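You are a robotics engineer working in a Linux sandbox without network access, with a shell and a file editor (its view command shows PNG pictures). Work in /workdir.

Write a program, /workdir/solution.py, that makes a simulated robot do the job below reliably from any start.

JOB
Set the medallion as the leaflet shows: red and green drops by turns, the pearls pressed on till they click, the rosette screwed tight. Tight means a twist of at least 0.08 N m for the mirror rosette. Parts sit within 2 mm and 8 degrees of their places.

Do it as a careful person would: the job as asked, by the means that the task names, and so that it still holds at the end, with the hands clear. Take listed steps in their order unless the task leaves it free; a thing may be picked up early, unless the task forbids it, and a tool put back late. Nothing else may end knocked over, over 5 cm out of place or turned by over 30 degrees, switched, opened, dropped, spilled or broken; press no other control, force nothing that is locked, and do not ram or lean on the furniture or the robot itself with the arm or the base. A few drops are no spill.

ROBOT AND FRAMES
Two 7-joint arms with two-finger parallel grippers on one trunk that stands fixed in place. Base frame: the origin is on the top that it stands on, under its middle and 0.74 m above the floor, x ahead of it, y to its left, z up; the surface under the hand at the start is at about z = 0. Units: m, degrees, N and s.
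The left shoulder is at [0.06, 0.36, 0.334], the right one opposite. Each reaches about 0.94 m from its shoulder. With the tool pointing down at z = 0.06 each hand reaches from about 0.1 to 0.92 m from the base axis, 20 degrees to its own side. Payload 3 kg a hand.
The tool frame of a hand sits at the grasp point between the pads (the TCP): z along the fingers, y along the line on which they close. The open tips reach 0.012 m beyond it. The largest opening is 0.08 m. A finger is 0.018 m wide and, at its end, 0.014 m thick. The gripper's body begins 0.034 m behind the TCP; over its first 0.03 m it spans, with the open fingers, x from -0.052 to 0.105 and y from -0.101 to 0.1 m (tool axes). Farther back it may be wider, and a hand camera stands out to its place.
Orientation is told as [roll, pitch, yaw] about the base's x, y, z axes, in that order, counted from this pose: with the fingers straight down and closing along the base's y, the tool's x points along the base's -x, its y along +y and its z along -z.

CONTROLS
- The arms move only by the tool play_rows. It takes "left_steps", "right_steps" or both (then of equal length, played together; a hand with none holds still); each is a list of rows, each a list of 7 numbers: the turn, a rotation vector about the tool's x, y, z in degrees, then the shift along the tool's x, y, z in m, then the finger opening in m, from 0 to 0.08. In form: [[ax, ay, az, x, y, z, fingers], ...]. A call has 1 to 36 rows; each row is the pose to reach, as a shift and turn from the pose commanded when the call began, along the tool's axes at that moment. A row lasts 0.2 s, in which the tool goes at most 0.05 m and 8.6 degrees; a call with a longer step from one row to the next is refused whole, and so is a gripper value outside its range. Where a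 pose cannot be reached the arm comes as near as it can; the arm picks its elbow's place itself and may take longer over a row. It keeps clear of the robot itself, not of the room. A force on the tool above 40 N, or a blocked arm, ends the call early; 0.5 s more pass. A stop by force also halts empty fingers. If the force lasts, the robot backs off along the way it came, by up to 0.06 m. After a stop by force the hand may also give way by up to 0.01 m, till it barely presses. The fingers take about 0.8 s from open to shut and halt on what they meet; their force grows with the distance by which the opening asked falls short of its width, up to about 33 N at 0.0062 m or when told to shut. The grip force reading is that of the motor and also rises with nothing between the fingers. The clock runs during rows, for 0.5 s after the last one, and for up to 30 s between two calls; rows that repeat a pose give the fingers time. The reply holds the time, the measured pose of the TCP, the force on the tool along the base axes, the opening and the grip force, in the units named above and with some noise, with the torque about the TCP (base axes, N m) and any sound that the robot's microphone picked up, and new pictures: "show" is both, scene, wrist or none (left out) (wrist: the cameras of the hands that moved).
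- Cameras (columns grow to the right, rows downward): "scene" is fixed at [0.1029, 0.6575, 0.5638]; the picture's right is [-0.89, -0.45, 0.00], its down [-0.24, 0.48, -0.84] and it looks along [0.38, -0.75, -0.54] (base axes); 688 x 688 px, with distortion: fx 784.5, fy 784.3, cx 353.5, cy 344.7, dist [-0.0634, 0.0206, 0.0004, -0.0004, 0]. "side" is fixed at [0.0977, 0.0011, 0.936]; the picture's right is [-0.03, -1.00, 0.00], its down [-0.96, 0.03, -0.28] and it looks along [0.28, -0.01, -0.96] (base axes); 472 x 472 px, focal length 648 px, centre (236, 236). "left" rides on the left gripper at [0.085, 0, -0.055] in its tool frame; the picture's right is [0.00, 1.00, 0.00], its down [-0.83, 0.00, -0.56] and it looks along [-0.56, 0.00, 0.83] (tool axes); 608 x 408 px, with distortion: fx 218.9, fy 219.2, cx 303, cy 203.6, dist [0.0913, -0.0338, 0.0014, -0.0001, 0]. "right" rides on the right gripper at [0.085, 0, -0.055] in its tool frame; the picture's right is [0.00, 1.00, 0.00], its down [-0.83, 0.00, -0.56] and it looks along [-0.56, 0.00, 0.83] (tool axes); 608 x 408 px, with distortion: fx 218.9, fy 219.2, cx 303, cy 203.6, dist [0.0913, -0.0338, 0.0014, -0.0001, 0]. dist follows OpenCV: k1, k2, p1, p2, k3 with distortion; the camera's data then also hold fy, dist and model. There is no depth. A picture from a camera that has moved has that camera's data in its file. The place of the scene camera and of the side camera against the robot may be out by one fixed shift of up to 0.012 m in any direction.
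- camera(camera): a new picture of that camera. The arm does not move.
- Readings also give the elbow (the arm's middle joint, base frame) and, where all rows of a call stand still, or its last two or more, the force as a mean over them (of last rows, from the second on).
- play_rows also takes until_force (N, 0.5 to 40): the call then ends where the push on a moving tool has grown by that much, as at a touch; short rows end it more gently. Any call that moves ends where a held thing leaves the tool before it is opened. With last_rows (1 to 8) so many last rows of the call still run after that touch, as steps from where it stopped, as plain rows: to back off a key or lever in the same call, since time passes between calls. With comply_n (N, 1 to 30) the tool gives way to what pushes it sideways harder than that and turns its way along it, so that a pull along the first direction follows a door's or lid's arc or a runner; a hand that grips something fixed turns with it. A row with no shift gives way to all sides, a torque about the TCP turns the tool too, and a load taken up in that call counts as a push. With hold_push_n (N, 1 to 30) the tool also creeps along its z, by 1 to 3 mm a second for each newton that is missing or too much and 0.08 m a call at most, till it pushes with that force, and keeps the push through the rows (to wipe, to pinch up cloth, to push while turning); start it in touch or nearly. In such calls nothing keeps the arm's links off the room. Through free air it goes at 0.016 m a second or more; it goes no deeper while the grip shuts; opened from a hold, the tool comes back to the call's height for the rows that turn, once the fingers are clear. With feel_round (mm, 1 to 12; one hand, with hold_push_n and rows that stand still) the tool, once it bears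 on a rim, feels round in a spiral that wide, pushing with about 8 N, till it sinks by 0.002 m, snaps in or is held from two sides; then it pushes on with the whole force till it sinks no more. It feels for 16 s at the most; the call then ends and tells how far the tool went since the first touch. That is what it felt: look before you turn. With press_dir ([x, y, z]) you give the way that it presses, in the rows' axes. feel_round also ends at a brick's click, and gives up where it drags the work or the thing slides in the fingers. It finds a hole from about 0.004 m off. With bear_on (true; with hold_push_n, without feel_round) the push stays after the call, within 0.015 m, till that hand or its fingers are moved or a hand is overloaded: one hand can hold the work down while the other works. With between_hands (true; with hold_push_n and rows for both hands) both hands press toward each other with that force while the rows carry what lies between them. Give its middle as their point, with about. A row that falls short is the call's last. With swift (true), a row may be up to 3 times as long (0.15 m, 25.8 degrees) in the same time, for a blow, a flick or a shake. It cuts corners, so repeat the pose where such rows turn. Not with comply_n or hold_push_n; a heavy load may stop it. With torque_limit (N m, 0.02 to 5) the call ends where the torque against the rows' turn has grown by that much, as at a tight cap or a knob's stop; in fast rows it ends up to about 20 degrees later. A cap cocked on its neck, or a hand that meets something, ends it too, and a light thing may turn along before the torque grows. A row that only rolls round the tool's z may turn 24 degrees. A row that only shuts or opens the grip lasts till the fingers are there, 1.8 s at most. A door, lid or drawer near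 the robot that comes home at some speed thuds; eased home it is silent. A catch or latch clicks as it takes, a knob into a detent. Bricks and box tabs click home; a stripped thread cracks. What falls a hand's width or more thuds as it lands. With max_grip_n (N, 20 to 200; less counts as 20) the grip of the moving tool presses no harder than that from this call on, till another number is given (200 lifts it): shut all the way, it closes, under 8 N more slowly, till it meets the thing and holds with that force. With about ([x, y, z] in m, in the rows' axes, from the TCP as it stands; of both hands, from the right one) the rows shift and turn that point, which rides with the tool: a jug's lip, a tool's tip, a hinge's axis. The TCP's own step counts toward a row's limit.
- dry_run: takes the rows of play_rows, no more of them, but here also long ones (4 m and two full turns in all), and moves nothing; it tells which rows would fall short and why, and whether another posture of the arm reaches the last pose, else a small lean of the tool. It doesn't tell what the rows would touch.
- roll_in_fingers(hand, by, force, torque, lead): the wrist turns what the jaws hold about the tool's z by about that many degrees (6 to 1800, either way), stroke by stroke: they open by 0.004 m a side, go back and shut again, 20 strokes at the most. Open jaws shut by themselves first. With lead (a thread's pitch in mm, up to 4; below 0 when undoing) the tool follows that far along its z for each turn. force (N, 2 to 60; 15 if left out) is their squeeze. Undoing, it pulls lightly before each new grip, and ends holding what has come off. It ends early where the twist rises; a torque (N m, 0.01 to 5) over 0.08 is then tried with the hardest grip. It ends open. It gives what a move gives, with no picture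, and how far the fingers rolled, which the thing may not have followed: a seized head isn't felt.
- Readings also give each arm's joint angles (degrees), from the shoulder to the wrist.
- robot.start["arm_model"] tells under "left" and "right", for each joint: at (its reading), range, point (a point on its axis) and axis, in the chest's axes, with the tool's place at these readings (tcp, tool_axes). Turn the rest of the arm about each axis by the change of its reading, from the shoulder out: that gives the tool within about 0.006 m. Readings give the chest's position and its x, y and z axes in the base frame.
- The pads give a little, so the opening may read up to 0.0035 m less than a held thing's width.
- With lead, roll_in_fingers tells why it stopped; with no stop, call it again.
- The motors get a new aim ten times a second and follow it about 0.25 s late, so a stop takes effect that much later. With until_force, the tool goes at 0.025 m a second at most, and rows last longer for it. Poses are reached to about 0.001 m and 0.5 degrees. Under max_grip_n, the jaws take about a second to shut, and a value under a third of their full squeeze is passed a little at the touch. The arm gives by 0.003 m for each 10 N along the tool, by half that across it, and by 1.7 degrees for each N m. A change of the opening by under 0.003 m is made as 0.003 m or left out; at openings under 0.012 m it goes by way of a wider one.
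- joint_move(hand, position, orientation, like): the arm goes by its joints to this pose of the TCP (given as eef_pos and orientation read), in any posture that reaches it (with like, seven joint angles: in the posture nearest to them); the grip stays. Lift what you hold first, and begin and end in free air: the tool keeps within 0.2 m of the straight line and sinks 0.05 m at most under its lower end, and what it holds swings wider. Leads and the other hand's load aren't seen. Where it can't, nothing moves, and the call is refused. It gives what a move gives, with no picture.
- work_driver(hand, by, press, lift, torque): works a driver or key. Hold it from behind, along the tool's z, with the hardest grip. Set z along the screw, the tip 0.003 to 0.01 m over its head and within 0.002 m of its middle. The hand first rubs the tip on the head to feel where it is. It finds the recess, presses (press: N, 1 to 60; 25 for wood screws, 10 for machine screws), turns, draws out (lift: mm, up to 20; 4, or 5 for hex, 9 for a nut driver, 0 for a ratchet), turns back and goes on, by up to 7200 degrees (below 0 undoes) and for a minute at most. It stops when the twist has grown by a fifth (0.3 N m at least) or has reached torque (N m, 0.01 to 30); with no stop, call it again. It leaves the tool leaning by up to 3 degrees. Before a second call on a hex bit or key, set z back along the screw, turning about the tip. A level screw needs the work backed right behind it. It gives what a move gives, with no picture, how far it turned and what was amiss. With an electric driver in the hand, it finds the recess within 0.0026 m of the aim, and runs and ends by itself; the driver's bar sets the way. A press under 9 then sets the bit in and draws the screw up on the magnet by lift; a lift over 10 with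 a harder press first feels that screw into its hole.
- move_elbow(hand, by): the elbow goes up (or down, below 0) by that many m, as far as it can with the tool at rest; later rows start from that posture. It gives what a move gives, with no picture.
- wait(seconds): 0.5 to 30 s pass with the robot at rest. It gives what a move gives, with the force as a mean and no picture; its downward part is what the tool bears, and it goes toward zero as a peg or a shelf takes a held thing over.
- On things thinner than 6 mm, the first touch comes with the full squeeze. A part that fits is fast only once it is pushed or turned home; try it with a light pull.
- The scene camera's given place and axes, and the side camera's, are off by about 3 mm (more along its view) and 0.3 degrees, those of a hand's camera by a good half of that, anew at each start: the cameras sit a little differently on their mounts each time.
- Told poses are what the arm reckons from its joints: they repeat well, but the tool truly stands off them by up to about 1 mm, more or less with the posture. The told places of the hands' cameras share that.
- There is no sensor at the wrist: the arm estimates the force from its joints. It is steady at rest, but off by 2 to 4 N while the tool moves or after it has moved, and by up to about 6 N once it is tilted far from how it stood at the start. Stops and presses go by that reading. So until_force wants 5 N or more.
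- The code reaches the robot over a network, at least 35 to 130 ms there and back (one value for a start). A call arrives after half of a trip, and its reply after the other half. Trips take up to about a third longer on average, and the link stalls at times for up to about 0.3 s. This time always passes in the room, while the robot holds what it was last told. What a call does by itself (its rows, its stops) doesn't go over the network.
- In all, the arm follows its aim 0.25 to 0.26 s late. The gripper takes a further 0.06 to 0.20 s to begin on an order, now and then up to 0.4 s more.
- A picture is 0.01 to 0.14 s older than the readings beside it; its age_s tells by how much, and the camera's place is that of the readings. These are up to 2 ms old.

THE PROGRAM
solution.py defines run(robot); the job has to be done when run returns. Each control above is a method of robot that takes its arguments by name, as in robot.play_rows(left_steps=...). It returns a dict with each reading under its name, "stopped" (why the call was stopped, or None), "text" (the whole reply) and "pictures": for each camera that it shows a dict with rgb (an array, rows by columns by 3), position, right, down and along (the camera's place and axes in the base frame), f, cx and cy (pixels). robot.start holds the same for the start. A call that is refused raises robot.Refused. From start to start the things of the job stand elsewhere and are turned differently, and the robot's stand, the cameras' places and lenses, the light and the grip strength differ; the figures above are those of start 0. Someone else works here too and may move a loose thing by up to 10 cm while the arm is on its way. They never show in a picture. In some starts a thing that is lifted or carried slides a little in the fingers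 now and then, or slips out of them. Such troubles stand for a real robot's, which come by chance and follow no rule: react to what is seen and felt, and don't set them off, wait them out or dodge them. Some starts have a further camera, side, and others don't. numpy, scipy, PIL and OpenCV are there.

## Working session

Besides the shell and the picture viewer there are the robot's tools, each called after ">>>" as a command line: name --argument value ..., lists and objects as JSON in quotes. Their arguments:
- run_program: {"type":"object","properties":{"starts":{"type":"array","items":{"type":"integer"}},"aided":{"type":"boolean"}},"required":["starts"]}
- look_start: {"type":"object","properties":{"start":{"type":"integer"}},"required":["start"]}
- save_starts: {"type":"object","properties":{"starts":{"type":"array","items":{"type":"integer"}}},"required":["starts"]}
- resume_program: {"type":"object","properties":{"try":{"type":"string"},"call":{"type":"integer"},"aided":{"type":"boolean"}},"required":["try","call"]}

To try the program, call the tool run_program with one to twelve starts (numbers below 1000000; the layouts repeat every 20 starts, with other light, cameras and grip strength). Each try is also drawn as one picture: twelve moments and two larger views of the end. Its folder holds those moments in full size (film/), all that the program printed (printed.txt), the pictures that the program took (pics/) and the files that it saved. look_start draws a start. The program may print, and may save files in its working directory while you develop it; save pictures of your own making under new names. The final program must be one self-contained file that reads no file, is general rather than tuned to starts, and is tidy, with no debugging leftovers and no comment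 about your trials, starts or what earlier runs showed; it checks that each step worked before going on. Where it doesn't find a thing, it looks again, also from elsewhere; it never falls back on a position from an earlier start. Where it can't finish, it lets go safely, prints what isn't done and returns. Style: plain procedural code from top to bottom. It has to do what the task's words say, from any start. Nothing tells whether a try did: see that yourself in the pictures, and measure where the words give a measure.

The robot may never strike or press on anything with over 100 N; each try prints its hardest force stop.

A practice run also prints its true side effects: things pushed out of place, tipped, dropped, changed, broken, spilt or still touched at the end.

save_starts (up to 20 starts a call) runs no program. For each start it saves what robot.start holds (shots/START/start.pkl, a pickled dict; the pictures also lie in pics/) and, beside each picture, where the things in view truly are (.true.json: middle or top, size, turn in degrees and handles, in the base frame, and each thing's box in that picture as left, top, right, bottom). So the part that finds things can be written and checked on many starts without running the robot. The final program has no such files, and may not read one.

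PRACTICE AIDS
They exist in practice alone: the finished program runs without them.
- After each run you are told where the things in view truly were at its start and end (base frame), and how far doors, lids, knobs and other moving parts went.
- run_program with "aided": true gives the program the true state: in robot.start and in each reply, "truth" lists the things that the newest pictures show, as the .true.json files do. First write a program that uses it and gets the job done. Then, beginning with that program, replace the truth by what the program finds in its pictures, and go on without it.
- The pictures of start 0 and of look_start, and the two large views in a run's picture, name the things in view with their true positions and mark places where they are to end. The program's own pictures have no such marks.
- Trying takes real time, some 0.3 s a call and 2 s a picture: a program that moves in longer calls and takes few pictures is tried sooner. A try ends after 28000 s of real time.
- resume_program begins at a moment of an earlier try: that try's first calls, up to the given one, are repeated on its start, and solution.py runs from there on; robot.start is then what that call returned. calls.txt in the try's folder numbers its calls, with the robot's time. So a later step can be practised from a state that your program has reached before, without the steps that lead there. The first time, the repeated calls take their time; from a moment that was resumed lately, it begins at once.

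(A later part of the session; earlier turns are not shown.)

```bash
cd /workdir && cat src/6_parts.py src/7_survey.py
```

```text
# ---------------------------------------------------------------- how a part lies

FREE_FIT = [0.005, 0.005, 0.005, 0.2, 0.2, 0.2]
LEVEL_FIT = [0.005, 0.005, 0.0002, 1e-6, 1e-6, 0.2]


def colour_score(views, kind, places, axes, count=400):
    """For each pose: the area (mm2) of the part that has the right colour in the pictures, less the area that hasn't."""
    shape = SHAPES[kind]
    points, total = placed(shape.spots[:count], places, axes), 0
    for view in views:
        way = np.einsum("ni,nij->nj", unit(view.place - places), axes)
        weight = np.maximum(way @ shape.normals[:count].T, 0) * shape.in_sight[(way @ DIRECTIONS.T).argmax(1), :count]
        where = pixels(view, points)
        for index, colour in enumerate(shape.colours):
            mine = shape.piece[:count] == index
            total = total + np.sum(weight[:, mine] * sample(view.colour[colour], where[:, mine]), 1)
    return total * shape.spot_area * 400 / count / len(views)


def search_by_colour(views, kind, near):
    """A few well-fitting poses of a drop or the rosette about a place, the best first."""
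    axes = Rotation.random(2400, rng=S.rng).as_matrix()
    axes[:400] = turn(UP * S.rng.uniform(0, 360, (400, 1)))
    places = near + S.rng.normal(0, 2.5 * MM, (len(axes), 3))
    scores = colour_score(views, kind, places, axes, 100)
    for keep, count, step in [(60, 100, 1), (50, 100, 1), (40, 100, 0.8), (30, 100, 0.6), (20, 200, 0.5), (16, 200, 0.4),
                              (12, 200, 0.3), (8, 400, 0.25), (6, 400, 0.2), (4, 400, 0.15), (4, 400, 0.1)]:
        best = np.argsort(-scores)[:keep]
        if keep in (50, 30, 16):
            places[best[-4:]], axes[best[-4:]] = places[best[:4]], axes[best[:4]] @ turn(UP * 180)
        jolts = S.rng.normal(0, step, (keep, 24, 6)) * (np.arange(24) > 0)[:, None]
        places = (places[best, None] + jolts[..., :3] * 2 * MM).reshape(-1, 3)
        axes = turn(jolts[..., 3:].reshape(-1, 3) * 16) @ np.repeat(axes[best], 24, 0)
        scores = colour_score(views, kind, places, axes, count)
        best = scores.reshape(keep, 24).argmax(1) + 24 * np.arange(keep)
        places, axes, scores = places[best], axes[best], scores[best]
    return [SimpleNamespace(kind=kind, p=places[k], R=axes[k], area=scores[k]) for k in np.argsort(-scores)]


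def fit_outline(views, part, heights, freedom):
    """Move the part till its outline lies on the edges in the pictures. Gives how well it fits."""
    moved = np.zeros(6)
    for window in (2.5, 1.5, 1.2):
        slopes, profiles = [], []
        for view in views:
            points, tangents = part_outline(view, part.kind, part.p, part.R)
            keep = in_sight(view, points, heights)
            rates, profile = edge_profiles(view, view.rgb, points[keep], tangents[keep])
            slopes.append(body_slopes(rates, points[keep], part.p))
            profiles.append(profile)
        change, quality = settle_on_edges(np.vstack(slopes), np.vstack(profiles), freedom, window, -moved)
        nudge(part, change)
        moved += change
    return quality


def rate_pose(views, part, heights, freedom):
    """Fit the pose to the edges; then rate it by edges, by colours and by whether it rests on anything."""
    part.fit = fit_outline(views, part, heights, freedom)
    part.area = colour_score(views, part.kind, part.p[None], part.R[None])[0]
    gap = headroom(heights, placed(SHAPES[part.kind].spots, part.p, part.R))
    part.rating = part.area / 300 + part.fit - 0.04 * np.clip(abs(gap) / MM - 1.5, 0, 5)
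    return part


def identify(views, near):
    """The drop or rosette that the pictures show about this place, or None."""
    heights, support = ground_map(), support_map()
    for view in views:
        view.colour["gold"][frame_pixels(view) > 0] = np.minimum(view.colour["gold"], 0)[frame_pixels(view) > 0]
    guesses = [guess for kind in ("red", "green", "rosette") for guess in search_by_colour(views, kind, near)]
    best = max(guesses, key=lambda guess: guess.area)
    guesses += search_by_colour(views, best.kind, np.append(best.p[:2], near[2]))
    poses = []
    for guess in sorted(guesses, key=lambda guess: -guess.area)[:6]:
        if guess.R[2, 2] > 0.8:
            p = np.append(guess.p[:2], support[map_cells(guess.p)] + SHAPES[guess.kind].bottom)
            level = SimpleNamespace(kind=guess.kind, p=p, R=turn(UP * bearing(guess.R[:, 0])))
            poses.append(rate_pose(views, level, heights, LEVEL_FIT))
            level.rating += 0.1
        poses.append(rate_pose(views, guess, heights, FREE_FIT))
    best = max(poses, key=lambda pose: pose.rating)
    around = [sample(view.colour[SHAPES[best.kind].colours[-1]], about(view, best.p[None], circle(21))) > 0 for view in views]
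    return best if best.area > 50 and (best.kind == "rosette" or np.mean(around) < 0.25) else None


def about(view, places, offsets):
    """The pixels at these offsets (mm), square to the line of sight, from each of the places."""
    way = unit(view.place - places)
    first = unit(np.cross(way, view.axes[:, 0]))
    return pixels(view, places[:, None] + MM * (offsets[:, :1] * first[:, None] + offsets[:, 1:] * np.cross(way, first)[:, None]))


def edge_along(view, curves, axis):
    """How much (-1 to 1) the picture's edges run along these curves of pixels."""
    if not hasattr(view, "grain"):
        across, down = [cv2.Sobel(view.rgb, -1, *order) / 8 for order in ((1, 0), (0, 1))]
        xx, xy, yy = (across * across).mean(2), (across * down).mean(2), (down * down).mean(2)
        floor = (0.008 * cv2.GaussianBlur(view.rgb.mean(2), (0, 0), 3) + 0.3) ** 2
        view.grain = np.dstack([xx - yy, 2 * xy]) / (xx + yy + floor)[..., None] * open_pixels(view)[..., None]
    tx, ty = np.moveaxis(unit(np.gradient(curves, axis=axis)), -1, 0)
    grain = sample(view.grain, curves)
    return grain[..., 0] * (ty * ty - tx * tx) - grain[..., 1] * 2 * tx * ty


def ring_score(view, places, count=32):
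    """How much the picture shows the round rim of a pearl at each of the places (at most 1)."""
    return edge_along(view, about(view, places, circle(PEARL_RADIUS / MM, count)), 1).mean(1)


def pearl_score(views, places, weights):
    """How much the pictures show a round, white, glinting thing at each of the places (at most 1)."""
    totals = np.zeros((4, len(places)))
    for view, weight in zip(views, weights):
        near = weight > 0
        light = np.log(view.rgb.mean(2) + 6)
        inside = about(view, places[near], np.vstack([circle(1.2, 3), circle(3.2, 8), circle(5.3, 13)]))
        shine = sample(light, inside)
        glint = shine.max(1) - sample(light, about(view, places[near], circle(7.4, 24))).max(1)
        white = sample(view.colour["white"], inside).mean(1)
        bright = shine.mean(1) - np.percentile(light, 80)
        totals[:, near] += weight[near] * np.array([ring_score(view, places[near], 24), np.minimum(glint, 0.3), white, bright])
    ring, glint, white, bright = totals / (np.sum(weights, 0) + 0.05)
    return np.maximum(ring + 0.1, 0) * np.maximum(glint + 0.02, 0) * 3 * (white > 0) * (bright > -0.9)


def search_pearl(views, near):
    places = near + lattice(np.arange(-12, 12.1, 1), np.arange(-12, 12.1, 1), [0]) * MM
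    places[:, 2] = support_map()[map_cells(places)] + 6 * MM
    scores = pearl_score(views, places, np.ones((len(views), len(places))))
    places = places[scores.argmax()] + lattice(*[np.arange(-2, 2.1, 0.5)] * 2, [-1.5, -0.75, 0, 0.75, 1.5]) * MM
    rings = np.mean([ring_score(view, places) for view in views], 0)
    pearl = SimpleNamespace(kind="pearl", p=places[rings.argmax()], R=np.eye(3), score=scores.max(), ring=rings.max())
    fit_outline(views, pearl, ground_map(), [2 * MM] * 3 + [1e-6] * 3)
    return pearl if pearl.score > 0.15 and pearl.ring > 0.28 else None


def hole_direction(views, p):
    """Where a pearl's hole points, by its dark mouth and by the flat round it, and how plainly that shows."""
    holes, evidence = spread_directions(800), 0
    for view in views:
        way = unit(view.place - p)
        facing = holes @ way
        light = np.log(view.rgb.mean(2) + 6)
        outward, sideways = unit(holes - facing[:, None] * way), unit(np.cross(way, holes))
        mouth = p + holes * 5 * MM
        around = np.stack([mouth + 3.3 * MM * (a * sideways + b * np.cross(holes, sideways)) for a, b in circle(1, 8)])
        dark = np.sort(sample(light, pixels(view, around)), 0)[1] - sample(light, pixels(view, mouth))
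        evidence = evidence + np.clip(2 * facing - 0.6, 0, 1) * np.clip(dark * 3 - 0.4, -0.5, 1.5)

        slant = np.arcsin(abs(facing))
        cut = PEARL_RADIUS * np.cos(np.maximum(np.radians(42) - slant, 0))
        along = np.arange(-4, 4.1)[:, None, None] * MM
        chord = p + outward * cut[:, None] + sideways * along
        arc = p + outward * np.sqrt(PEARL_RADIUS ** 2 - along ** 2) + sideways * along
        gain = edge_along(view, pixels(view, chord), 0).mean(0) - edge_along(view, pixels(view, arc), 0).mean(0)
        evidence = evidence + np.clip((PEARL_RADIUS - cut) / MM - 0.4, 0, 1) * (gain - 0.15)
    return holes[evidence.argmax()], evidence.max()


# ---------------------------------------------------------------- the table from above

MAP_GRID = lattice(*map(np.arange, MAP_SHAPE)).reshape(*MAP_SHAPE, 2) * MM + MAP_CORNER


def view_weight(view, points):
    """How well the picture shows each of the points: best from straight above, not at all behind the frame."""
    way, where = unit(view.place - points), pixels(view, points)
    shown = (sample(open_pixels(view), where) > 0.99) & (way @ view.axes[:, 2] < -0.5)
    return shown * ((sample(frame_pixels(view), where) == 0) | (points[..., 2] >= PLATE_TOP - MM)) * way[..., 2] ** 10


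def overhead(views, colours, heights):
    """Maps of how surely things at these heights have each of the colours; -2 where no picture tells."""
    points = np.dstack([MAP_GRID, np.broadcast_to(heights, MAP_SHAPE)])
    totals, weights = dict.fromkeys(colours, 0), 1e-12
    for view in views:
        where, weight = pixels(view, points), view_weight(view, points)
        weights = weights + weight
        for colour in colours:
            totals[colour] = totals[colour] + weight * (sample(view.colour[colour], where) + 2)
    return [(totals[colour] / weights - 2).astype(np.float32) for colour in colours]


def cleaned(mask, operation, size):
    return cv2.morphologyEx(mask.astype(np.uint8), operation, cv2.getStructuringElement(cv2.MORPH_ELLIPSE, (size, size)))


def blobs(mask):
    """The cells of each patch of the mask, the largest first."""
    count, labels, stats, _ = cv2.connectedComponentsWithStats(mask.astype(np.uint8))
    found = []
    for label in 1 + np.argsort(-stats[1:, 4]):
        left, top, width, height, _ = stats[label]
        rows, columns = np.nonzero(labels[top:top + height, left:left + width] == label)
        found.append((rows + top, columns + left))
    return found


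def find_frame(views):
    """The frame, roughly: a gold disc with six dark seats. None if the pictures show none."""
    gold, = overhead(views, ["gold"], PLATE_TOP)
    offsets = lattice(np.arange(-80, 81), np.arange(-80, 81)).reshape(161, 161, 2)
    radius = np.linalg.norm(offsets, axis=2)
    best = 0.3, None
    for yaw in range(-30, 30, 3):
        from_seat = heading(wrap(6 * (bearing(offsets) - yaw - 30)) / 6)[..., :2] * radius[..., None] - [34, 0]
        from_spoke = heading(wrap(6 * (bearing(offsets) - yaw)) / 6)[..., :2] * radius[..., None] - [38, 0]
        pattern = sum(sign * area / area.sum() for sign, area in [
            (2, (radius > 46) & (radius < 60)), (-2, (radius > 67) & (radius < 80)),
            (1, np.linalg.norm(from_spoke, axis=2) < 6), (-1, np.linalg.norm(from_seat, axis=2) < 6)])
        scores = cv2.filter2D(gold, -1, pattern.astype(np.float32)) / 6
        if scores.max() > best[0]:
            place = MAP_GRID.reshape(-1, 2)[scores.argmax()]
            best = scores.max(), SimpleNamespace(p=np.append(place, PLATE_TOP), R=turn(UP * yaw))
    return best[1]


def find_board(views):
    """The board, by its felt."""
    felt, = overhead(views, ["felt"], BOARD_TOP)
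    cells = blobs(cleaned(felt > 0, cv2.MORPH_OPEN, 9))[0]
    middle, _, angle = cv2.minAreaRect(MAP_GRID[cells].astype(np.float32))
    return SimpleNamespace(p=np.array([*middle, 0.0]), R=turn(UP * wrap(4 * angle) / 4))


def leaflet_points(foot, yaw, along, up):
    """Points on the leaflet, which leans back by 30 degrees; foot is on its lower edge."""
    slope = heading(yaw) * 0.5 + UP * 0.866
    return foot + along[..., None] * heading(yaw + 90) + up[..., None] * slope


def find_leaflet(views):
    """The middle of the leaflet's lower edge and its yaw: where its print is alike in all the pictures."""
    middle = S.board.p
    prints = [cv2.GaussianBlur(np.dstack([np.log(view.rgb[..., 2] + 6), view.colour["gold"] * 0.3, open_pixels(view)]), (0, 0), 1.5)
              for view in views]
    spots = lattice(np.arange(-0.15, 0.151, 0.006), np.arange(0.01, 0.13, 0.006)).T

    def unlikeness(x, yaw):
        points = leaflet_points(np.array([x, middle[1], 0]), yaw, *spots)
        seen = np.array([sample(image, pixels(view, points)) for view, image in zip(views, prints)])
        weight = seen[..., 2:] > 0.999
        values = seen[..., :2] - np.sum(seen[..., :2] * weight, 1, keepdims=True) / (weight.sum(1, keepdims=True) + 1)
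        common = np.sum(values * weight, 0) / np.maximum(weight.sum(0), 1)
        return (np.sum((values - common) ** 2 * weight) + 1) / (np.sum(values ** 2 * weight * (weight.sum(0) > 1)) + 1)

    x, yaw = min(lattice(middle[0] + np.arange(0.12, 0.27, 0.004), np.arange(-12, 13, 2)), key=lambda a: unlikeness(*a))
    x, yaw = min(lattice(x + np.arange(-4, 5) * MM, yaw + np.arange(-2, 2.1, 0.4)), key=lambda a: unlikeness(*a))
    along = np.arange(-0.4, 0.4, MM)
    points = leaflet_points(np.array([x, middle[1], 0]), yaw, along[:, None], np.arange(0.01, 0.06, 0.002)[None])
    weights = np.array([view_weight(view, points) ** 0.3 for view in views])
    blue = np.array([sample(view.rgb, pixels(view, points))[..., 2] for view in views])
    shade = np.log(6 + np.sum(blue * weights, 0) / (weights.sum(0) + 1e-9))
    steps = np.clip(shade[4:] - shade[:-4], -0.2, 0.2).mean(1)
    shift = along[212 + np.argmax(steps[:-420] - steps[420:])]
    return np.array([x, middle[1], 0]) + shift * heading(yaw + 90), yaw


def map_fixtures(views):
    """Put the board, the leaflet and all else that is not a part on the map."""
    S.board = find_board(views)
    S.level = np.zeros(MAP_SHAPE, np.float32)
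    raise_outline(S.level, placed(BOARD_CORNERS, S.board.p, S.board.R), BOARD_TOP)

    foot, yaw = find_leaflet(views)
    behind, along = np.moveaxis((MAP_GRID - foot[:2]) @ turn(UP * yaw)[:2, :2], -1, 0)
    S.leaflet = np.where(abs(along) < 0.213, np.clip((behind + MM) * 1.732, 0, 0.28), 0).astype(np.float32)
    S.leaflet[behind > 0.21] = 0.28

    red, green = overhead(views, ["red", "green"], 5 * MM)
    strange = ((red > 0) | (green > 0) | (red == -2)) & (S.level == 0) & (S.leaflet == 0) & (abs(MAP_GRID[..., 0] - 0.4) < 0.25)
    outlines = cv2.findContours(cleaned(strange, cv2.MORPH_CLOSE, 7), cv2.RETR_EXTERNAL, cv2.CHAIN_APPROX_SIMPLE)[0]
    large = cv2.drawContours(np.zeros(MAP_SHAPE, np.uint8), [o for o in outlines if cv2.contourArea(o) > 1500], -1, 1, cv2.FILLED)
    depth = cv2.distanceTransform(cleaned(large, cv2.MORPH_CLOSE, 41), cv2.DIST_L2, 3) * MM
    S.clutter = np.minimum(0.015 + 1.5 * depth, 0.07) * (depth > 0)
    S.fixtures = np.maximum.reduce([S.level, S.leaflet, S.clutter])
    for pin in placed(BOARD_PINS, S.board.p, S.board.R):
        raise_outline(S.fixtures, pin[:2] + circle(2.5 * MM), pin[2])


def support_map():
    """Heights of the level places on which a part may lie."""
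    return np.where(np.linalg.norm(MAP_GRID - S.frame.p[:2], axis=2) < 0.068, PLATE_TOP, S.level)


def coloured_spots(views):
    """Places of the patches that may be a drop or the rosette."""
    support = support_map()
    red, green, gold = overhead(views, ["red", "green", "gold"], support + 9 * MM)
    free = (S.leaflet < 0.04) & (S.clutter == 0) & (abs(MAP_GRID[..., 0] - 0.38) < 0.26)
    spots, taken = [], np.zeros(MAP_SHAPE, bool)
    for mask in (red > 0, green > 0, None):
        if mask is None:
            mask = (np.maximum.reduce([red, green, gold]) > 0) & (support < PLATE_TOP) & (cleaned(taken, cv2.MORPH_DILATE, 19) == 0)
            mask = cleaned(mask, cv2.MORPH_CLOSE, 7)
        for cells in blobs(cleaned(mask & free, cv2.MORPH_OPEN, 3)):
            if (130 if support[cells].max() == PLATE_TOP else 60) < len(cells[0]) < 2000:
                taken[cells] = True
                spots.append(np.append(MAP_GRID[cells].mean(0), np.median(support[cells]) + 8 * MM))
    return spots


def round_spots(views):
    """Places that show a pearl's rim, the likeliest first."""
    support = support_map()
    places = lattice(np.arange(0.1, 0.66, 1.5 * MM), np.arange(-0.5, 0.5, 1.5 * MM), [0])
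    places[:, 2] = support[map_cells(places)] + 6 * MM
    places = places[np.maximum(S.leaflet, S.clutter)[map_cells(places)] == 0]
    weights = np.array([view_weight(view, places) ** 0.4 for view in views])
    scores, spots = pearl_score(views, places, weights * (weights > 0.25)), []
    while scores.max() > 0.04 and len(spots) < 12:
        spots.append((places[scores.argmax()], scores.max()))
        scores[np.linalg.norm(places - spots[-1][0], axis=1) < 14 * MM] = 0
    return spots
```

```bash
cd /workdir && cat src/8_grasp.py && sed -n 1,200p src/9_job.py
```

```text
# ---------------------------------------------------------------- choosing grips

TILTS = lattice([0, -12, 12, -24, 24, 35, 45], [0, -10, 10, -20, 20])
SETTING_TILTS = lattice(np.arange(-25, 46, 5), [0, -7, 7, -15, 15])


def roomiest(options, heights, reachable):
    """The best of the options (arrays p, R, opening, width, cost) at which the hand has room and that is in reach."""
    maps = [(widened(heights, margin * MM), saving) for margin, saving in ((0, 20), (1, 4), (2, 1.3), (3, 0.4), (5, 0.3))]
    order, costs = np.argsort(options.cost), np.full(len(options.cost), np.inf)
    for first in range(0, len(order), 300):
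        batch = order[first:first + 300]
        if options.cost[batch[0]] > min(np.sort(costs)[:20].max(), costs.min() + 2, 15):
            break
        costs[batch] = options.cost[batch] + 26
        for grown, saving in maps:
            p, R = options.p[batch], options.R[batch]
            points = placed(hand_points(options.opening[batch]), p, R)
            room = np.minimum.reduce([headroom(grown, points), headroom(grown, points - 0.02 * R[:, None, :, 2]),
                                      headroom(grown, placed(hand_points(options.width[batch]), p, R))])
            batch = batch[room > 0.4 * MM]
            costs[batch] -= saving
    for _ in range(6):
        best = costs.argmin()
        if costs[best] > 15:
            return None
        choice = SimpleNamespace(**{name: values[best] for name, values in vars(options).items()})
        choice.cost = costs[best]
        if reachable(choice):
            return choice
        costs[np.einsum("ij,nij->n", choice.R, options.R) > 2.9] = np.inf
    return None


def map_about(part):
    """The map without the part, lowered if the part is seen to lie lower than the map allows."""
    corners = placed(SHAPES[part.kind].hull, part.p, part.R)
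    lowest = corners[corners[:, 2].argmin()]
    return room_map(part) + np.clip(lowest[2] - support_map()[map_cells(lowest)], -2 * MM, 0)


def backed_off(pose, distance=0.03):
    return pose.p - distance * pose.R[:, 2], pose.R


def hand_for(part_pose, in_hand):
    """The hand's pose that puts what it holds at this pose."""
    R = part_pose[1] @ np.swapaxes(in_hand[1], -1, -2)
    return part_pose[0] - np.einsum("...ij,...j->...i", R, in_hand[0]), R


def setting_grip(part):
    """A grip from straight above with which an upright part can go to an open seat, or None."""
    shape, yaw = SHAPES[part.kind], bearing(part.R[:, 0])
    seats = [seat for seat in S.seats if seat.kind == part.kind and not seat.filled]
    if part.R[2, 2] < 0.999 or part.doubtful or not seats:
        return None
    drop = part.kind in DROPS
    aside, depths = ([0, -2, 2], [8, 9.5]) if part.kind == "pearl" else ([0], [10])
    yaws, x, z, gap, seat = lattice([yaw, yaw + 180] if drop else np.arange(0, 360, 5), aside, depths, [5, 3], range(len(seats) if drop else 1)).T
    R = tool_axes(yaws)
    p = part.p + part.R @ shape.hold_middles[0] - (x[:, None] * R[..., 0] + z[:, None] * R[..., 2]) * MM
    width = np.full(len(p), np.ptp(shape.hull[:, 1]))
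    cost = strain(S.hand, p, R) + abs(x) / 4 + (z - depths[0]) / 3 + (5 - gap) / 8
    ends = np.array([seat_pose(seats[int(k)])[0] for k in seat]) + 0.02 * UP
    end_axes = tool_axes(yaws - yaw + [bearing(seat_pose(seats[int(k)])[1][:, 0]) for k in seat])
    cost += strain(S.hand, ends, end_axes) * drop
    options = SimpleNamespace(p=p, R=R, width=width, opening=width + 2 * gap * MM, cost=cost, end=ends, end_axes=end_axes,
                              seat=[seats[int(k)] for k in seat])
    return roomiest(options, map_about(part), lambda grip: in_reach((grip.p, grip.R), *[(grip.end, grip.end_axes)] * drop))


def uprighting(kind, axes_in_hand):
    """For each way of holding a part: the hand's pitch and roll that set it down most nearly upright, and their cost."""
    axes = tool_axes(0, *SETTING_TILTS.T) @ axes_in_hand[:, None]
    tilt = angle_between(axes[..., 2], UP)
    cost = np.interp(tilt, [0, 15, 35, 180], [0, 0.2, 2, 9]) + (abs(SETTING_TILTS) / [120, 40]).sum(1)
    if kind in DROPS:
        cost += 6 * np.maximum(abs(axes[..., 2, 0]) - 0.4, 0)
    return SETTING_TILTS[cost.argmin(1)], cost.min(1)


def extent(points, mask):
    """The least and the greatest y of the points that the mask picks."""
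    return np.stack([np.where(mask, points[..., 1], 1).min(-1), np.where(mask, points[..., 1], -1).max(-1)], -1)


def moving_grip(part):
    """Any grip with which the part can be taken elsewhere, best one that lets it be set upright; or None.

    As the jaws shut they turn the part till the line that it is held on runs from pad to pad.
    """
    shape = SHAPES[part.kind]
    yaws, tilt = lattice(np.arange(0, 360, 5), range(len(TILTS))).T
    tilt = TILTS[tilt.astype(int)]
    R = tool_axes(yaws, *tilt.T)
    lines = shape.hold_lines @ part.R.T
    hold = (abs(R[..., 1] @ lines.T) + 0.15 * (np.arange(len(lines)) == 0) * (len(lines) < 5)).argmax(1)
    line = lines[hold] * np.sign(np.sum(lines[hold] * R[..., 1], 1))[:, None]
    askew = angle_between(line, R[..., 1])
    loose = R.swapaxes(1, 2) @ part.R
    gripped = R.swapaxes(1, 2) @ turn(swing(line, R[..., 1])) @ part.R
    setting_tilt, cost = uprighting(part.kind, gripped)
    cost += (askew / 20) ** 2 + (abs(tilt) / [120, 30]).sum(1) + (abs(shape.hold_lines[hold, 2]) > 0.99)

    edges = (shape.ridges[:, :3] - shape.hold_middles[hold, None]).astype(np.float32)
    before, after = [edges @ axes.swapaxes(1, 2).astype(np.float32) for axes in (loose, gripped)]
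    width = np.ptp(after[..., 1], axis=1)
    downward = -tool_axes(0, *setting_tilt.T)[:, 2]
    part_depth = np.einsum("nj,nkj->nk", downward, after).max(1)
    tip_depth = np.einsum("nj,nkj->nk", downward, hand_points(width)[:, HAND_SKIN[:, 2] > 0.011]).max(1)
    middles = part.p + shape.hold_middles[hold] @ part.R.T
    options = []
    for x, z in lattice([0, -2.5, 2.5, -5, 5], [3, 5, 6.5, 8, 9.5]) * MM:
        between = abs(before[..., 0] + x) < 10.5 * MM
        span = extent(before, between)
        on_pads = extent(after, (abs(after[..., 0] + x) < 7.5 * MM) & (after[..., 2] + z < 10.5 * MM))
        missed = np.diff(span - extent(before, between & (before[..., 2] + z < 11 * MM)))[:, 0] + width - np.diff(on_pads)[:, 0]
        inside = np.array([x, 0, z])
        p = middles - np.einsum("nij,nj->ni", R, inside - np.outer(span.sum(1), [0, 0.5, 0]))
        fall = np.maximum(tip_depth + MM - part_depth - downward @ inside, 0)
        total = cost + strain(S.hand, p, R) + (x / 0.005) ** 2 + max(z - 0.007, 0) / 0.004 + (fall / 3 + missed * 2) / MM
        place = inside - np.einsum("nij,nj->ni", gripped, shape.hold_middles[hold])
        options += [(p, R, width, np.diff(span)[:, 0] + 2 * gap, total + extra, place, gripped) for gap, extra in ((0.004, 0), (0.002, 0.5))]
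    names = "p", "R", "width", "opening", "cost", "part_place", "part_axes"
    options = SimpleNamespace(**{name: np.concatenate(values) for name, values in zip(names, zip(*options))})
    options.seat = [None] * len(options.p)
    return roomiest(options, map_about(part), lambda grip: in_reach((grip.p, grip.R)))


def spare_pose(part):
    """A pose for the hand that sets the held part down on free felt, as upright as may be; or None."""
    tilt = uprighting(part.kind, part.in_hand[1][None])[0][0]
    heights = room_map()
    space = cv2.distanceTransform((abs(heights - BOARD_TOP) < MM).astype(np.uint8), cv2.DIST_L2, 5)[::6, ::6] * MM
    spots = MAP_GRID[::6, ::6].reshape(-1, 2)
    worth = np.minimum(space.ravel(), 0.045) / 0.008 - np.maximum(spots[:, 0] - S.board.p[0] - 0.03, 0) / 0.04
    worth -= abs(np.linalg.norm(spots - SHOULDER[S.hand], axis=1) - 0.45) / 0.15 + np.linalg.norm(spots - part.p[:2], axis=1) / 0.5
    best = np.argsort(-worth * (space.ravel() > 0.012) + 99 * (space.ravel() <= 0.012))[:120:4]
    n, yaws = lattice(best, np.arange(0, 360, 15)).T
    n, R = n.astype(int), tool_axes(yaws, *tilt)
    width = np.full(len(n), S.reply[S.hand + "_width"])
    lowest = min(placed(placed(SHAPES[part.kind].hull, *part.in_hand), np.zeros(3), R[0])[:, 2].min(),
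                 (hand_points(width[0] + 8 * MM) @ R[0, 2]).min() - MM)
    p = np.column_stack([spots[n] - (R @ part.in_hand[0])[:, :2], np.full(len(n), BOARD_TOP - lowest)])
    cost = worth.max() - worth[n] + strain(S.hand, p, R)
    seats = [seat for seat in S.seats if seat.kind == part.kind and not seat.filled]
    if seats and part.kind in DROPS:
        cost += angle_between((R @ part.in_hand[1])[..., 0], seat_pose(seats[0])[1][:, 0]) / 200
    options = SimpleNamespace(p=p, R=R, width=width, opening=width + 8 * MM, cost=cost)
    return roomiest(options, heights, lambda pose: in_reach((pose.p, pose.R)))


# ---------------------------------------------------------------- looking about

def loose_part(found, score=1.0):
    return SimpleNamespace(kind=found.kind, p=found.p, R=found.R, doubtful=False, refused=False, score=score)


def strike_off(part):
    S.parts = [other for other in S.parts if other is not part]


def sweep(x, ys, height):
    """Pictures of the working hand's side of the table, from the outside in."""
    side = SIDE[S.hand]
    R = tool_axes(-side * 90, 14)
    return [look_from(np.array([x, side * y, height]) - R @ LENS, R, 0.0) for y in ys]


def calibrate():
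    """Find the frame exactly, and how the working hand's camera sits, from pictures all round it."""
    turns = [tool_axes(-SIDE[S.hand] * yaw) for yaw in (10, 85, 160, 235)]
    return fit_frame([look_from(S.frame.p + UP * 0.046 - R[:, 0] * 0.03, R, 0.03) for R in turns], calibrate=True)


def survey():
    """Look over the whole table with both hands, each time from elsewhere, and list what lies there."""
    x, ys, height = SWEEPS[S.surveys % len(SWEEPS)]
    S.surveys += 1
    views = []
    for hand in sorted(SIDE, key=lambda hand: hand != S.hand):
        use(hand)
        views += sweep(x, ys, height)
        refind_frame(views)
        if not S.mount[hand].any() and S.frame is not None and calibrate() < 0.6:
            S.mount[hand] = np.zeros(6)
    if S.frame is None:
        return
    for view in views:
        place_camera(view)
    S.overviews = S.overviews[:10] + views
    map_fixtures(S.overviews)
    S.parts = []
    for spot in filter(is_new, coloured_spots(views)):
        nearest = sorted(views, key=lambda view: -view_weight(view, spot[None])[0])[:3]
        found = identify([view for view in nearest if view_weight(view, spot[None])[0] > 0] or nearest, spot)
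        if found is not None and is_new(found.p):
            S.parts.append(loose_part(found))
    for spot, score in round_spots(views):
        if is_new(spot):
            S.parts.append(loose_part(SimpleNamespace(kind="pearl", p=spot, R=np.eye(3)), score))
    print("survey", S.frame.p, [(q.kind, (q.p * 1e3).round().tolist(), round(float(angle_between(q.R[:, 2], UP))), round(float(q.score), 2)) for q in S.parts])


def is_new(place, without=None):
    """Whether no part that is set or listed lies at this place."""
    known = [part.p for part in S.parts if part is not without] + [seat_pose(seat)[0] for seat in S.seats if seat.filled]
    return all(np.linalg.norm((place - p)[:2]) > 9 * MM for p in known)


def refind_frame(views):
    """Take the frame's place from these pictures if it isn't where it was; its seats keep their order."""
    before, S.frame = S.frame, None
    found = find_frame(views)
    if found is not None and before is not None:
        yaw = bearing(before.R[:, 0])
        found.R = turn(UP * (yaw + wrap(6 * (bearing(found.R[:, 0]) - yaw)) / 6))
        if np.linalg.norm(found.p - before.p) < 4 * MM and np.linalg.norm(turn_between(found.R, before.R)) < 5:
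            found = None
    S.frame = found or before


def look_round(target, avoid=None):
    """Three close pictures of a place from different sides, and the hand's yaw for them."""
    lenses = np.array([[0.015, 0.06, -0.095], [0.015, -0.06, -0.095], [0.085, 0, -0.095]])
    yaws = np.arange(-180, 180, 15.0)
    R = np.repeat(tool_axes(yaws)[:, None], 3, 1)
    p = target + np.einsum("nkij,kj->nki", R, lenses - LENS)
    heights = room_map()
    lift = np.maximum(10 * MM - headroom(widened(heights, 6 * MM), placed(hand_points(0.04), p, R)), 0)
    p = p + lift[..., None] * UP
    rays = target + unit(p + R @ LENS - target)[..., None, :] * np.arange(0.025, 0.1, 0.004)[:, None]
    cost = np.sum(lift / 0.02 + strain(S.hand, p, R) + 2 * (headroom(heights, rays) < 0), 1)
    here, axes = measured(S.hand)
    cost += abs(wrist_twist(S.hand, target, yaws) - wrist_twist(S.hand, here, lean_and_yaw(axes)[1])) / 300
    if avoid is not None:
        cost += 10 * (abs(wrap(yaws - avoid)) < 100)
    best = cost.argmin()
    return [look_from(place, R[best, 0], 0.04) for place in p[best]], yaws[best]


def inspect(part):
    """Look closely at a listed part and put its entry right. Gives the pictures, or None if it isn't there."""
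    views, yaw = look_round(part.p)
    found = search_pearl(views, part.p) if part.kind == "pearl" else identify(views, part.p)
    if found is None or not is_new(found.p, part):
        return None
    part.doubtful = False
    if part.kind == "pearl":
        hole, evidence = hole_direction(views, found.p)
        if evidence > 0.25 or part.refused:
            views += look_round(found.p, yaw)[0]
            found = search_pearl(views, found.p) or found
            hole, evidence = hole_direction(views, found.p)
            on_felt = (abs((found.p - S.board.p) @ S.board.R)[:2] < [0.1, 0.22]).all()
            if evidence > (0.5 if on_felt else 1.0):
                found.R = turn(swing(-UP, hole))
            part.doubtful = not on_felt
        print("  hole", evidence, angle_between(-hole, UP), found.score, found.ring)
    part.kind, part.p, part.R = found.kind, found.p, found.R
    print("  seen", part.kind, part.p * 1e3, "tilt", angle_between(part.R[:, 2], UP), "yaw", bearing(part.R[:, 0]), getattr(found, "area", 0))
    return views


def shows(view, part):
    """Whether the picture shows the part where it is listed."""
    if part.kind == "pearl":
        return ring_score(view, part.p + lattice(*[[-MM, 0, MM]] * 3)).max() > 0.15
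    colours = np.max([view.colour[colour] for colour in SHAPES[part.kind].colours if colour != "mirror"], 0)
    return np.mean(sample(colours, pixels(view, placed(SHAPES[part.kind].spots, part.p, part.R))) > 0) > 0.15


# ---------------------------------------------------------------- taking and setting

def holding():
    return S.reply[S.hand + "_width"] > 5 * MM


def fit_in_hand(view):
    """Put right by the picture where the held part sits. Gives how far that moved it, and how well it fits."""
    part = S.held
    part.p, part.R = before = held_pose()
    quality = fit_outline([view], part, np.zeros(MAP_SHAPE), [0.3 * MM, 0.3 * MM, 0.1 * MM, 1e-6, 1e-6, 0.05])
    p, R = measured(S.hand)
    part.in_hand = R.T @ (part.p - p), R.T @ part.R
    print("    in hand", part.in_hand[0] * 1e3, "moved", R.T @ (part.p - before[0]) * 1e3, turn_between(before[1], part.R), round(quality, 2))
    return np.linalg.norm(part.p - before[0]), quality


def take(part, grip):
    """Grip the part. False if the hand comes away empty."""
    view = look_from(*backed_off(grip), grip.opening)
    if not shows(view, part):
        print("  not shown")
        return False
    if not (move(*backed_off(grip, 0.014), 4 * MM, until_force=7) and move(*backed_off(grip, 0.005), 3 * MM, until_force=7)):
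        print("  descent stopped")
        S.stale = True
        move(*backed_off(grip))
        return False
    move(grip.p, grip.R, 1.5 * MM, until_force=7)
    p, R = measured(S.hand)
    width = set_fingers(0.0, show="wrist" if grip.seat else "none")
    print("  grip", R.T @ (p - grip.p) * 1e3, "width", width, grip.width)
    if not holding():
        set_fingers(grip.opening)
        move(*backed_off(grip))
        return False
    S.held = part
    if grip.seat:
        middle = part.p + part.R @ SHAPES[part.kind].hold_middles[0]
        part.in_hand = R.T @ (part.p - p) - [0, R[:, 1] @ (middle - p), 0], R.T @ part.R
        moved, quality = fit_in_hand(make_view(S.hand))
        if moved > 2 * MM or not -3.5 * MM < width - grip.width < 1.2 * MM:
            grip.seat = None
    else:
        part.in_hand = grip.part_place - R.T @ (p - grip.p), grip.part_axes
    shift(UP * 0.015, 5 * MM)
    return True


def let_go(gap):
    """Open the fingers by this much on each side and draw them off."""
    part = S.held
    part.p, part.R = held_pose()
    set_fingers(S.reply[S.hand + "_width"] + 2 * gap)
    S.held = None
    shift(-0.02 * measured(S.hand)[1][:, 2], 5 * MM)


def put_down():
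    """Set the held part on free felt."""
    raise_elbow()
    pose = spare_pose(S.held)
    if pose is None:
        print("  no spare pose")
    elif travel(pose.p + UP * 0.012, pose.R) and holding():
        for force in (6, 8):
            if measured(S.hand)[0][2] > pose.p[2] + 2 * MM:
                move(pose.p - UP * 1.5 * MM, pose.R, 1.5 * MM, until_force=force)
        print("  down", (measured(S.hand)[0] - pose.p) * 1e3, pose.p * 1e3, S.reply[S.hand + "_orientation"], "tilt", angle_between(held_pose()[1][:, 2], UP))
    if holding() and held_pose()[0][2] > 0.035:
        shift(-UP * held_pose()[0][2], 3 * MM, until_force=7)
    let_go(4 * MM)


def pose_over(seat):
    """The hand's pose at which the held part is home in the seat."""
    p, R = seat_pose(seat)
    place, axes = S.held.in_hand
```

```bash
cd /workdir && sed -n 200,440p src/9_job.py; cat dev/hook.py dev/main.py dev/env.py dev/sheet2.py dev/log.sh dev/build.sh; cat dev/t13.py
```

```text
    place, axes = S.held.in_hand
    if seat.kind in DROPS:
        return hand_for((p, R), (place, axes))
    R = tool_axes(seat.yaw)
    return p - R @ place, R


def choose_seat(kind):
    """The open seat for a pearl or the rosette that the hand reaches most easily, its fingers along the frame's rim."""
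    seats = [(seat, bearing(seat_pose(seat)[1][:, 0]) + flip) for seat in S.seats if seat.kind == kind and not seat.filled
             for flip in ((0, 180) if kind == "pearl" else range(0, 360, 15))]
    seat, seat.yaw = min(seats, key=lambda choice: strain(S.hand, seat_pose(choice[0])[0], tool_axes(choice[1])))
    return seat


def lower_into(seat):
    """Bring the held part into its seat as far as it goes freely. False if it won't go in."""
    entry, rest = ENTRY[seat.kind]
    p, R = pose_over(seat)
    view = look_from(p + UP * 0.02, R)
    if not holding():
        return False
    moved, quality = fit_in_hand(view)
    before = S.frame.p
    fit = fit_frame([view])
    print("  frame", round(fit, 2), (S.frame.p - before) * 1e3, bearing(S.frame.R[:, 0]))
    if fit < 0.45:
        S.stale = True
        return False
    if moved > 1.2 * MM:
        print("  slipped")
        return False
    p, R = pose_over(seat)
    for offset in [np.zeros(3)] + [R @ heading(a) * 1.6 * MM for a in (0, 180, 90, 270)] + [R @ heading(a) * 2.5 * MM for a in (45, 225, 135, 315)]:
        errors = []
        for height in (entry + 6 * MM, entry + 3.5 * MM, entry + 1.2 * MM):
            move(p + offset + UP * height, R, 3 * MM, until_force=6)
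            errors.append(((measured(S.hand)[0] - p - offset - UP * height) @ R * 1e3).round(1).tolist())
        move(p + offset + UP * (rest - 1.5 * MM), R, 1 * MM, until_force=5)
        height = measured(S.hand)[0][2] - p[2]
        print("  lowered", errors, ((measured(S.hand)[0] - p - offset) @ R * 1e3).round(1), "height", round(height * 1e3, 1), S.reply[S.hand + "_force"])
        if rest + 1.2 * MM < height < entry - 0.8 * MM:
            shift(-UP * 2 * MM)
            height = measured(S.hand)[0][2] - p[2]
            print("    pushed", round(height * 1e3, 1), S.reply[S.hand + "_force"])
        if not holding():
            return False
        if height < (entry + rest) / 2:
            return True
        shift(UP * 7 * MM)
    return False


def press_pearl(seat):
    """Press the pearl on its pin with the shut fingertips till it clicks."""
    top = seat_pose(seat)[0] + UP * (PEARL_RADIUS + 0.012)
    R, snaps = tool_axes(seat.yaw), S.snaps
    move(top + UP * 0.012, R)
    set_fingers(0.0)
    move(top + UP * 0.005, R)
    light = S.reply[S.hand + "_force"][2]
    move(top - UP * 3 * MM, R, 1 * MM, until_force=5)
    for _ in range(16):
        if S.snaps > snaps or S.reply[S.hand + "_force"][2] - light > 31 or measured(S.hand)[0][2] < top[2] - 4 * MM:
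            break
        shift(-UP * 1.3 * MM)
    print("    press", ((measured(S.hand)[0] - top) * 1e3).round(1), S.reply[S.hand + "_force"], S.snaps - snaps)
    shift(UP * 0.025, 5 * MM)


def screw_rosette():
    """Turn the rosette on till the twist rises."""
    for _ in range(5):
        S.reply = S.robot.roll_in_fingers(hand=S.hand, by=540, force=20, torque=0.12, lead=0.8)
        print("  rolled", measured(S.hand)[0] * 1e3, S.reply[S.hand + "_orientation"])
        if "rose to the torque" in S.reply["text"]:
            return True
    return False


def sits_home(views, seat):
    """Whether the pictures show the right part home in the seat."""
    heights = room_map()
    _, rates, profiles = map(np.vstack, zip(*[seat_edges(view, seat, heights) for view in views]))
    off, quality = settle_on_edges(rates, profiles, [3 * MM] * 3, 4)
    print("  home?", seat.kind, seat.angle, (off @ seat_pose(seat)[1] * 1e3).round(1), round(quality, 2))
    return np.linalg.norm(off) < 1.6 * MM and quality > (0.35 if seat.kind in DROPS else 0.55)


def check_seats(seats):
    """Look at the frame. A part that isn't home, and hasn't clicked or come tight, is listed as loose."""
    views = look_round(np.mean([seat_pose(seat)[0] for seat in seats], 0))[0]
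    fit = fit_frame(views)
    print("  frame", round(fit, 2), S.frame.p * 1e3, bearing(S.frame.R[:, 0]))
    S.stale = fit < 0.45
    for seat in seats:
        if not (S.stale or sits_home(views, seat) or seat.fast):
            seat.filled = False
            p, R = seat_pose(seat)
            S.parts.append(loose_part(SimpleNamespace(kind=seat.kind, p=p, R=R)))


def set_part(seat):
    """Set the held part. False if it is still in the hand or was lost on the way."""
    part, snaps = S.held, S.snaps
    if part.kind not in DROPS:
        seat = choose_seat(part.kind)
    if not lower_into(seat):
        part.refused = True
        return False
    strike_off(part)
    seat.filled = True
    if part.kind == "rosette":
        seat.fast = screw_rosette()
        S.opening[S.hand] = S.reply[S.hand + "_width"]
        S.held = None
        shift(UP * 0.03, 5 * MM)
    else:
        let_go(2.3 * MM if part.kind in DROPS else 3.5 * MM)
    for _ in range(2):
        if part.kind == "pearl" and not seat.fast:
            press_pearl(seat)
            seat.fast = S.snaps > snaps
    check_seats([seat])
    return True


def arm_for(part):
    """The arm that reaches the part best, rather the one at work; after failures, the other one too."""
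    def trouble(hand):
        distance = np.linalg.norm(part.p[:2] - SHOULDER[hand])
        across = -SIDE[hand] * part.p[1]
        return max(abs(distance - 0.5) - 0.15, 0) / 0.05 + max(across - 0.1, 0) / 0.1 + max(across - 0.25, 0) / 0.02 + 0.3 * (hand != S.hand)
    first, second = sorted(SIDE, key=trouble)
    return second if failures_at(part) % 3 == 2 and trouble(second) < 4 else first


def failures_at(part):
    return sum(np.linalg.norm(part.p - place) < 0.02 for place in S.failures)


def advance(part):
    """Take a part one step on: into its seat, or to where it lies better. False if nothing came of it."""
    kind = part.kind
    use(arm_for(part))
    print("==", S.reply["t"], S.hand, kind, part.p * 1e3)
    if inspect(part) is None:
        print("  not there")
        strike_off(part)
        S.stale = part.score > 0.3
        return False
    for seat in S.seats:
        p, R = seat_pose(seat)
        if seat.kind == part.kind in DROPS and np.linalg.norm(part.p - p) < 2 * MM and np.linalg.norm(turn_between(R, part.R)) < 8:
            seat.filled = seat.fast = True
            strike_off(part)
            return True
    raise_elbow()
    grip = setting_grip(part) if part.kind == S.step else None
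    if grip is None or grip.cost > 2:
        other = moving_grip(part)
        print("  costs", grip and grip.cost, other and other.cost)
        if grip is None or (other is not None and other.cost + 1.5 < grip.cost):
            grip = other
    if grip is None:
        print("  no grip")
        return False
    print("  plan", bool(grip.seat), round(grip.cost, 2), grip.p * 1e3, Rotation.from_matrix(grip.R @ FINGERS_DOWN).as_euler("xyz", degrees=True), grip.opening)
    if not take(part, grip):
        return False
    if not (grip.seat and set_part(grip.seat)):
        if holding():
            put_down()
        else:
            print("  lost")
            let_go(0.01)
            part.p[2] = support_map()[map_cells(part.p)] + 6 * MM
    return True


# ---------------------------------------------------------------- the job

SWEEPS = [(0.37, (0.40, 0.27, 0.14, 0.01), 0.24), (0.39, (0.42, 0.32, 0.22, 0.12, 0.02), 0.2), (0.42, (0.44, 0.34, 0.24, 0.14, 0.04), 0.22)]
ENTRY = {"red": (0.004, 0.0), "green": (0.004, 0.0), "pearl": (0.006, 0.001), "rosette": (0.008, 0.0027)}


def leaflet_seats():
    """The seats in the leaflet's order; seen from above, it has a red drop on the right and a green one on the left."""
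    plan = [("red", SEAT_RADIUS, (-90, 30, 150)), ("green", SEAT_RADIUS, (90, -30, -150)),
            ("pearl", PIN_RADIUS, range(0, 360, 60)), ("rosette", 0, [0])]
    return [SimpleNamespace(kind=kind, radius=radius, angle=angle, filled=False, fast=False)
            for kind, radius, angles in plan for angle in angles]


def next_part():
    """The likeliest loose part for the step at hand. A drop that lies face down may be of either colour."""
    parts = [part for part in S.parts if part.kind == S.step and failures_at(part) < (6 if part.score > 0.3 else 2)]
    if not parts and S.step in DROPS:
        parts = [part for part in S.parts if part.kind in DROPS and part.R[2, 2] < -0.5 and failures_at(part) < 6]
    return min(parts, default=None, key=lambda part: failures_at(part) + (arm_for(part) != S.hand) * 0.5 - 4 * min(part.score, 0.35) / 0.35)


def do_job():
    for _ in range(90):
        open_seats = [seat for seat in S.seats if not seat.filled]
        if not open_seats:
            check_seats(S.seats)
            if all(seat.filled for seat in S.seats) and not S.stale:
                return
            if not S.stale:
                continue
        else:
            S.step = open_seats[0].kind
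        part = None if S.stale else next_part()
        if part is None:
            if S.surveys >= 8:
                return
            S.stale = False
            survey()
        else:
            place = part.p
            if not advance(part):
                S.failures.append(place)


def run(robot):
    S.robot, S.reply, S.rng = robot, robot.start, np.random.default_rng(0)
    S.opening = {hand: robot.start[hand + "_width"] for hand in SIDE}
    S.mount = {hand: np.zeros(6) for hand in SIDE}
    S.fixtures, S.frame, S.stale = np.zeros(MAP_SHAPE, np.float32), None, False
    S.seats, S.parts, S.held, S.failures, S.surveys, S.snaps = leaflet_seats(), [], None, [], 0, 0
    S.hand, S.overviews = "left", []
    use("right")
    do_job()
    park()
    print("END", S.reply["t"], [(seat.kind, seat.filled, seat.fast) for seat in S.seats if not (seat.filled and (seat.fast or seat.kind in DROPS))])


# ---- dev hook: logs every call
import pickle as _pk, time as _tm, builtins as _bi
LOG=[]; TAG=['']; _OUT=[]
def print(*a,**k): _OUT.append(' '.join(map(str,a)))
class _Spy:
    def __init__(s,r): s.r=r; s.start=r.start; s.Refused=r.Refused; LOG.append(('start','start',{},r.start))
    def __getattr__(s,n):
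        f=getattr(s.r,n)
        def g(**kw):
            t=_tm.time(); r=f(**kw); r['real']=_tm.time()-t
            LOG.append((TAG[0],n,{k:v for k,v in kw.items() if not k.endswith('steps')},r))
            ex=[l for l in r['text'].split('\n') if l and ('short' in l or not l.startswith(('left','right','chest','t:','every row','stops so far'))) and n!='camera' and not l.endswith('.png')]
            ex=[l.replace('the force on the tool changed by as much as was asked; the commanded pose now lies on the row\'s line, as far along as the tool got','touch') for l in ex]
            if ex: print('      >>',len(LOG)-1,n,' / '.join(ex)[:330])
            return r
        return g
def _dump():
    out=[]
    for tag,n,kw,r in LOG:
        r=dict(r)
        if r.get('pictures'):
            r['pictures']={c:dict(p,rgb=cv2.imencode('.png',p['rgb'])[1]) for c,p in r['pictures'].items()}
        out.append((tag,n,kw,r))
    _pk.dump(out,open('log.pkl','wb'))
    open('out.txt','w').write('\n'.join(_OUT)+'\n')
import traceback as _tb
np.set_printoptions(precision=1,suppress=True,linewidth=200)
_run=run
def run(robot):
    try: _run(_Spy(robot))
    except Exception: print(_tb.format_exc())
    finally:
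        _dump(); _bi.print('\n'.join(l for l in _OUT if l.startswith(('END','Traceback')) or 'leant' in l or 'blocked' in l)[-600:])
import sys,glob,time
sys.path.insert(0,'/workdir/dev')
import sheet2 as sh
import os
for _f in sorted(glob.glob('/workdir/src/*.py')): exec(compile(open(_f).read(),_f,'exec'))
np.set_printoptions(precision=2,suppress=True,linewidth=170)
def mk(c,r):
    S.reply=r; return make_view(c)
def fresh():
    S.mount={h:np.zeros(6) for h in SIDE}; S.held=None; S.frame=None; S.seats=leaflet_seats(); S.parts=[]; S.fixtures=np.zeros(MAP_SHAPE,np.float32)
def crop(view,c,half,res,pts=(),gam=0.75):
    d=unit(c-view.place); a=unit(np.cross(d,UP+[1e-3,0,0])); b=np.cross(d,a); t=np.arange(-half,half+res/2,res)
    X=c+t[None,:,None]*a+t[:,None,None]*b
    im=cv2.remap(view.lens['rgb'],pixels(view,X),None,cv2.INTER_CUBIC); im=np.ascontiguousarray(((im/255.)**gam*255).astype(np.uint8))
    for P,col in pts:
        if len(P)==0: continue
        w=P-view.place; w=view.place+w*(np.linalg.norm(c-view.place)/(w@d))[:,None]-c
        for u,v in zip((w@a+half)/res,(w@b+half)/res): cv2.circle(im,(int(u*16),int(v*16)),10,col,-1,cv2.LINE_AA,4)
    return im
import pickle
S.rng=np.random.default_rng(0)
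def setup(run):
    fresh(); S.mount=pickle.load(open('/workdir/dev/cal.pkl','rb'))[run]
    fr=[np.array(t['centre']) for t in sh.things(run) if 'frame' in t['name']][0]*[1,1,0]+UP*PLATE_TOP
    S.frame=SimpleNamespace(p=fr,R=np.eye(3)); S.fixtures[235:476,int((fr[1]+0.36)/MM):int((fr[1]+0.84)/MM)]=0.01
    S.level=S.fixtures.copy(); D={}
    for i,tag,c,p,r in sh.pics(run):
        if tag.startswith('part '): D.setdefault(tag,[]).append((c,r))
    for tag,L in D.items():
        _,k,c,y,t=tag.split(); yield k,np.array(eval(c)),float(y),float(t),[mk(*a) for a in L]
def over(v,q,half=0.025,res=0.00025): return crop(v,q.p,half,res,[(part_outline(v,q.kind,q.p,q.R)[0][::2],(255,0,255))])
R8=['008_start20','008_start21','008_start29','008_start34','008_start37']
def setup8(run):
    fresh(); P=sh.pics(run); V=[mk(c,r) for i,tag,c,p,r in P if tag=='survey']
    S.frame=find_frame(V)
    for h in SIDE: fit_frame([mk(c,r) for i,tag,c,p,r in P if tag=='calib' and c==h],True)
    for v in V: place_camera(v)
    return V
import pickle,sys,cv2,numpy as np,glob
sys.path.insert(0,'/workdir/dev')
from sheet import grid,lab,save,proj,ray,plane,facing,tri,ticks
def load(run):
    L=pickle.load(open(f'/workdir/runs/{run}/log.pkl','rb'))
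    for tag,n,kw,r in L:
        for c,p in (r.get('pictures') or {}).items():
            if p['rgb'].ndim<3: p['rgb']=cv2.imdecode(p['rgb'],1)
    return L
def pics(run):
    return [(i,tag,c,p,r) for i,(tag,n,kw,r) in enumerate(load(run)) for c,p in (r.get('pictures') or {}).items()]
def parts(run):
    D={}
    for i,tag,c,p,r in pics(run):
        if tag.startswith('part '): D.setdefault(tag,[]).append(p)
    out=[]
    for tag,ps in D.items():
        _,k,c,y,t=tag.split(); out.append((k,np.array(eval(c)),float(y),float(t),ps))
    return out
RUNS=sorted([r.split('/')[-1] for r in glob.glob('/workdir/runs/00[67]_*')],key=lambda r:int(r.split('start')[1]))
def things(run):
    T={}
    for tag,n,kw,r in pickle.load(open(f'/workdir/runs/{run}/log.pkl','rb'))[:(30 if run[:3]=='008' else 8)]:
        for t in r.get('truth',[]): T.setdefault((t['name'],tuple(t['centre'])),t)
    return list(T.values())
# brief log of a run: bash dev/log.sh 010_start65
grep -v 'in hand\|touch$\|heard: snap$' /workdir/runs/$1/out.txt | sed -E 's/([0-9]\.[0-9]{3})[0-9]+/\1/g; s/ +/ /g' | cut -c1-${2:-200}
cd /workdir; cat src/*.py dev/hook.py dev/main.py > solution.py; python -c "import solution"
exec(open('/workdir/dev/env.py').read())
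fresh()
L=sh.load('010_start60'); ims=[]
print([(i,list(r['pictures'])[0][0],round(r['t'])) for i,(t,n,kw,r) in enumerate(L) if r.get('pictures') and 100<r['t']<180])
for i,(t,n,kw,r) in enumerate(L):
    if r.get('pictures') and 100<r['t']<180:
        c=list(r['pictures'])[0]; v=mk(c,r)
        if r[c+'_width']<0.0385:
            p=min([np.array([306.4,59.5,16.5])*MM,np.array([482.3,-185.8,12.5])*MM],key=lambda p:np.linalg.norm(p-v.place))
            a=crop(v,p,0.04,0.00025); v.lens=dict(v.lens,rgb=np.dstack([(v.colour[k]*127+128).astype(np.uint8) for k in ('red','gold','green')]))
            ims.append(np.vstack([a,crop(v,p,0.04,0.00025,gam=1)]))
cv2.imwrite('/workdir/v/a.png',cv2.cvtColor(np.hstack(ims[:6]),cv2.COLOR_RGB2BGR))
L=pickle.load(open('/workdir/runs/010_start67/log.pkl','rb'))
for i,(t,n,kw,r) in enumerate(L):
    if 't' in r and 184<r['t']<197: print(i,kw,r['t'],r['right_eef_pos'],r['right_orientation'],r['right_force'],r['right_wrist_torque'],r['stopped'],r['right_joint angles'])
```

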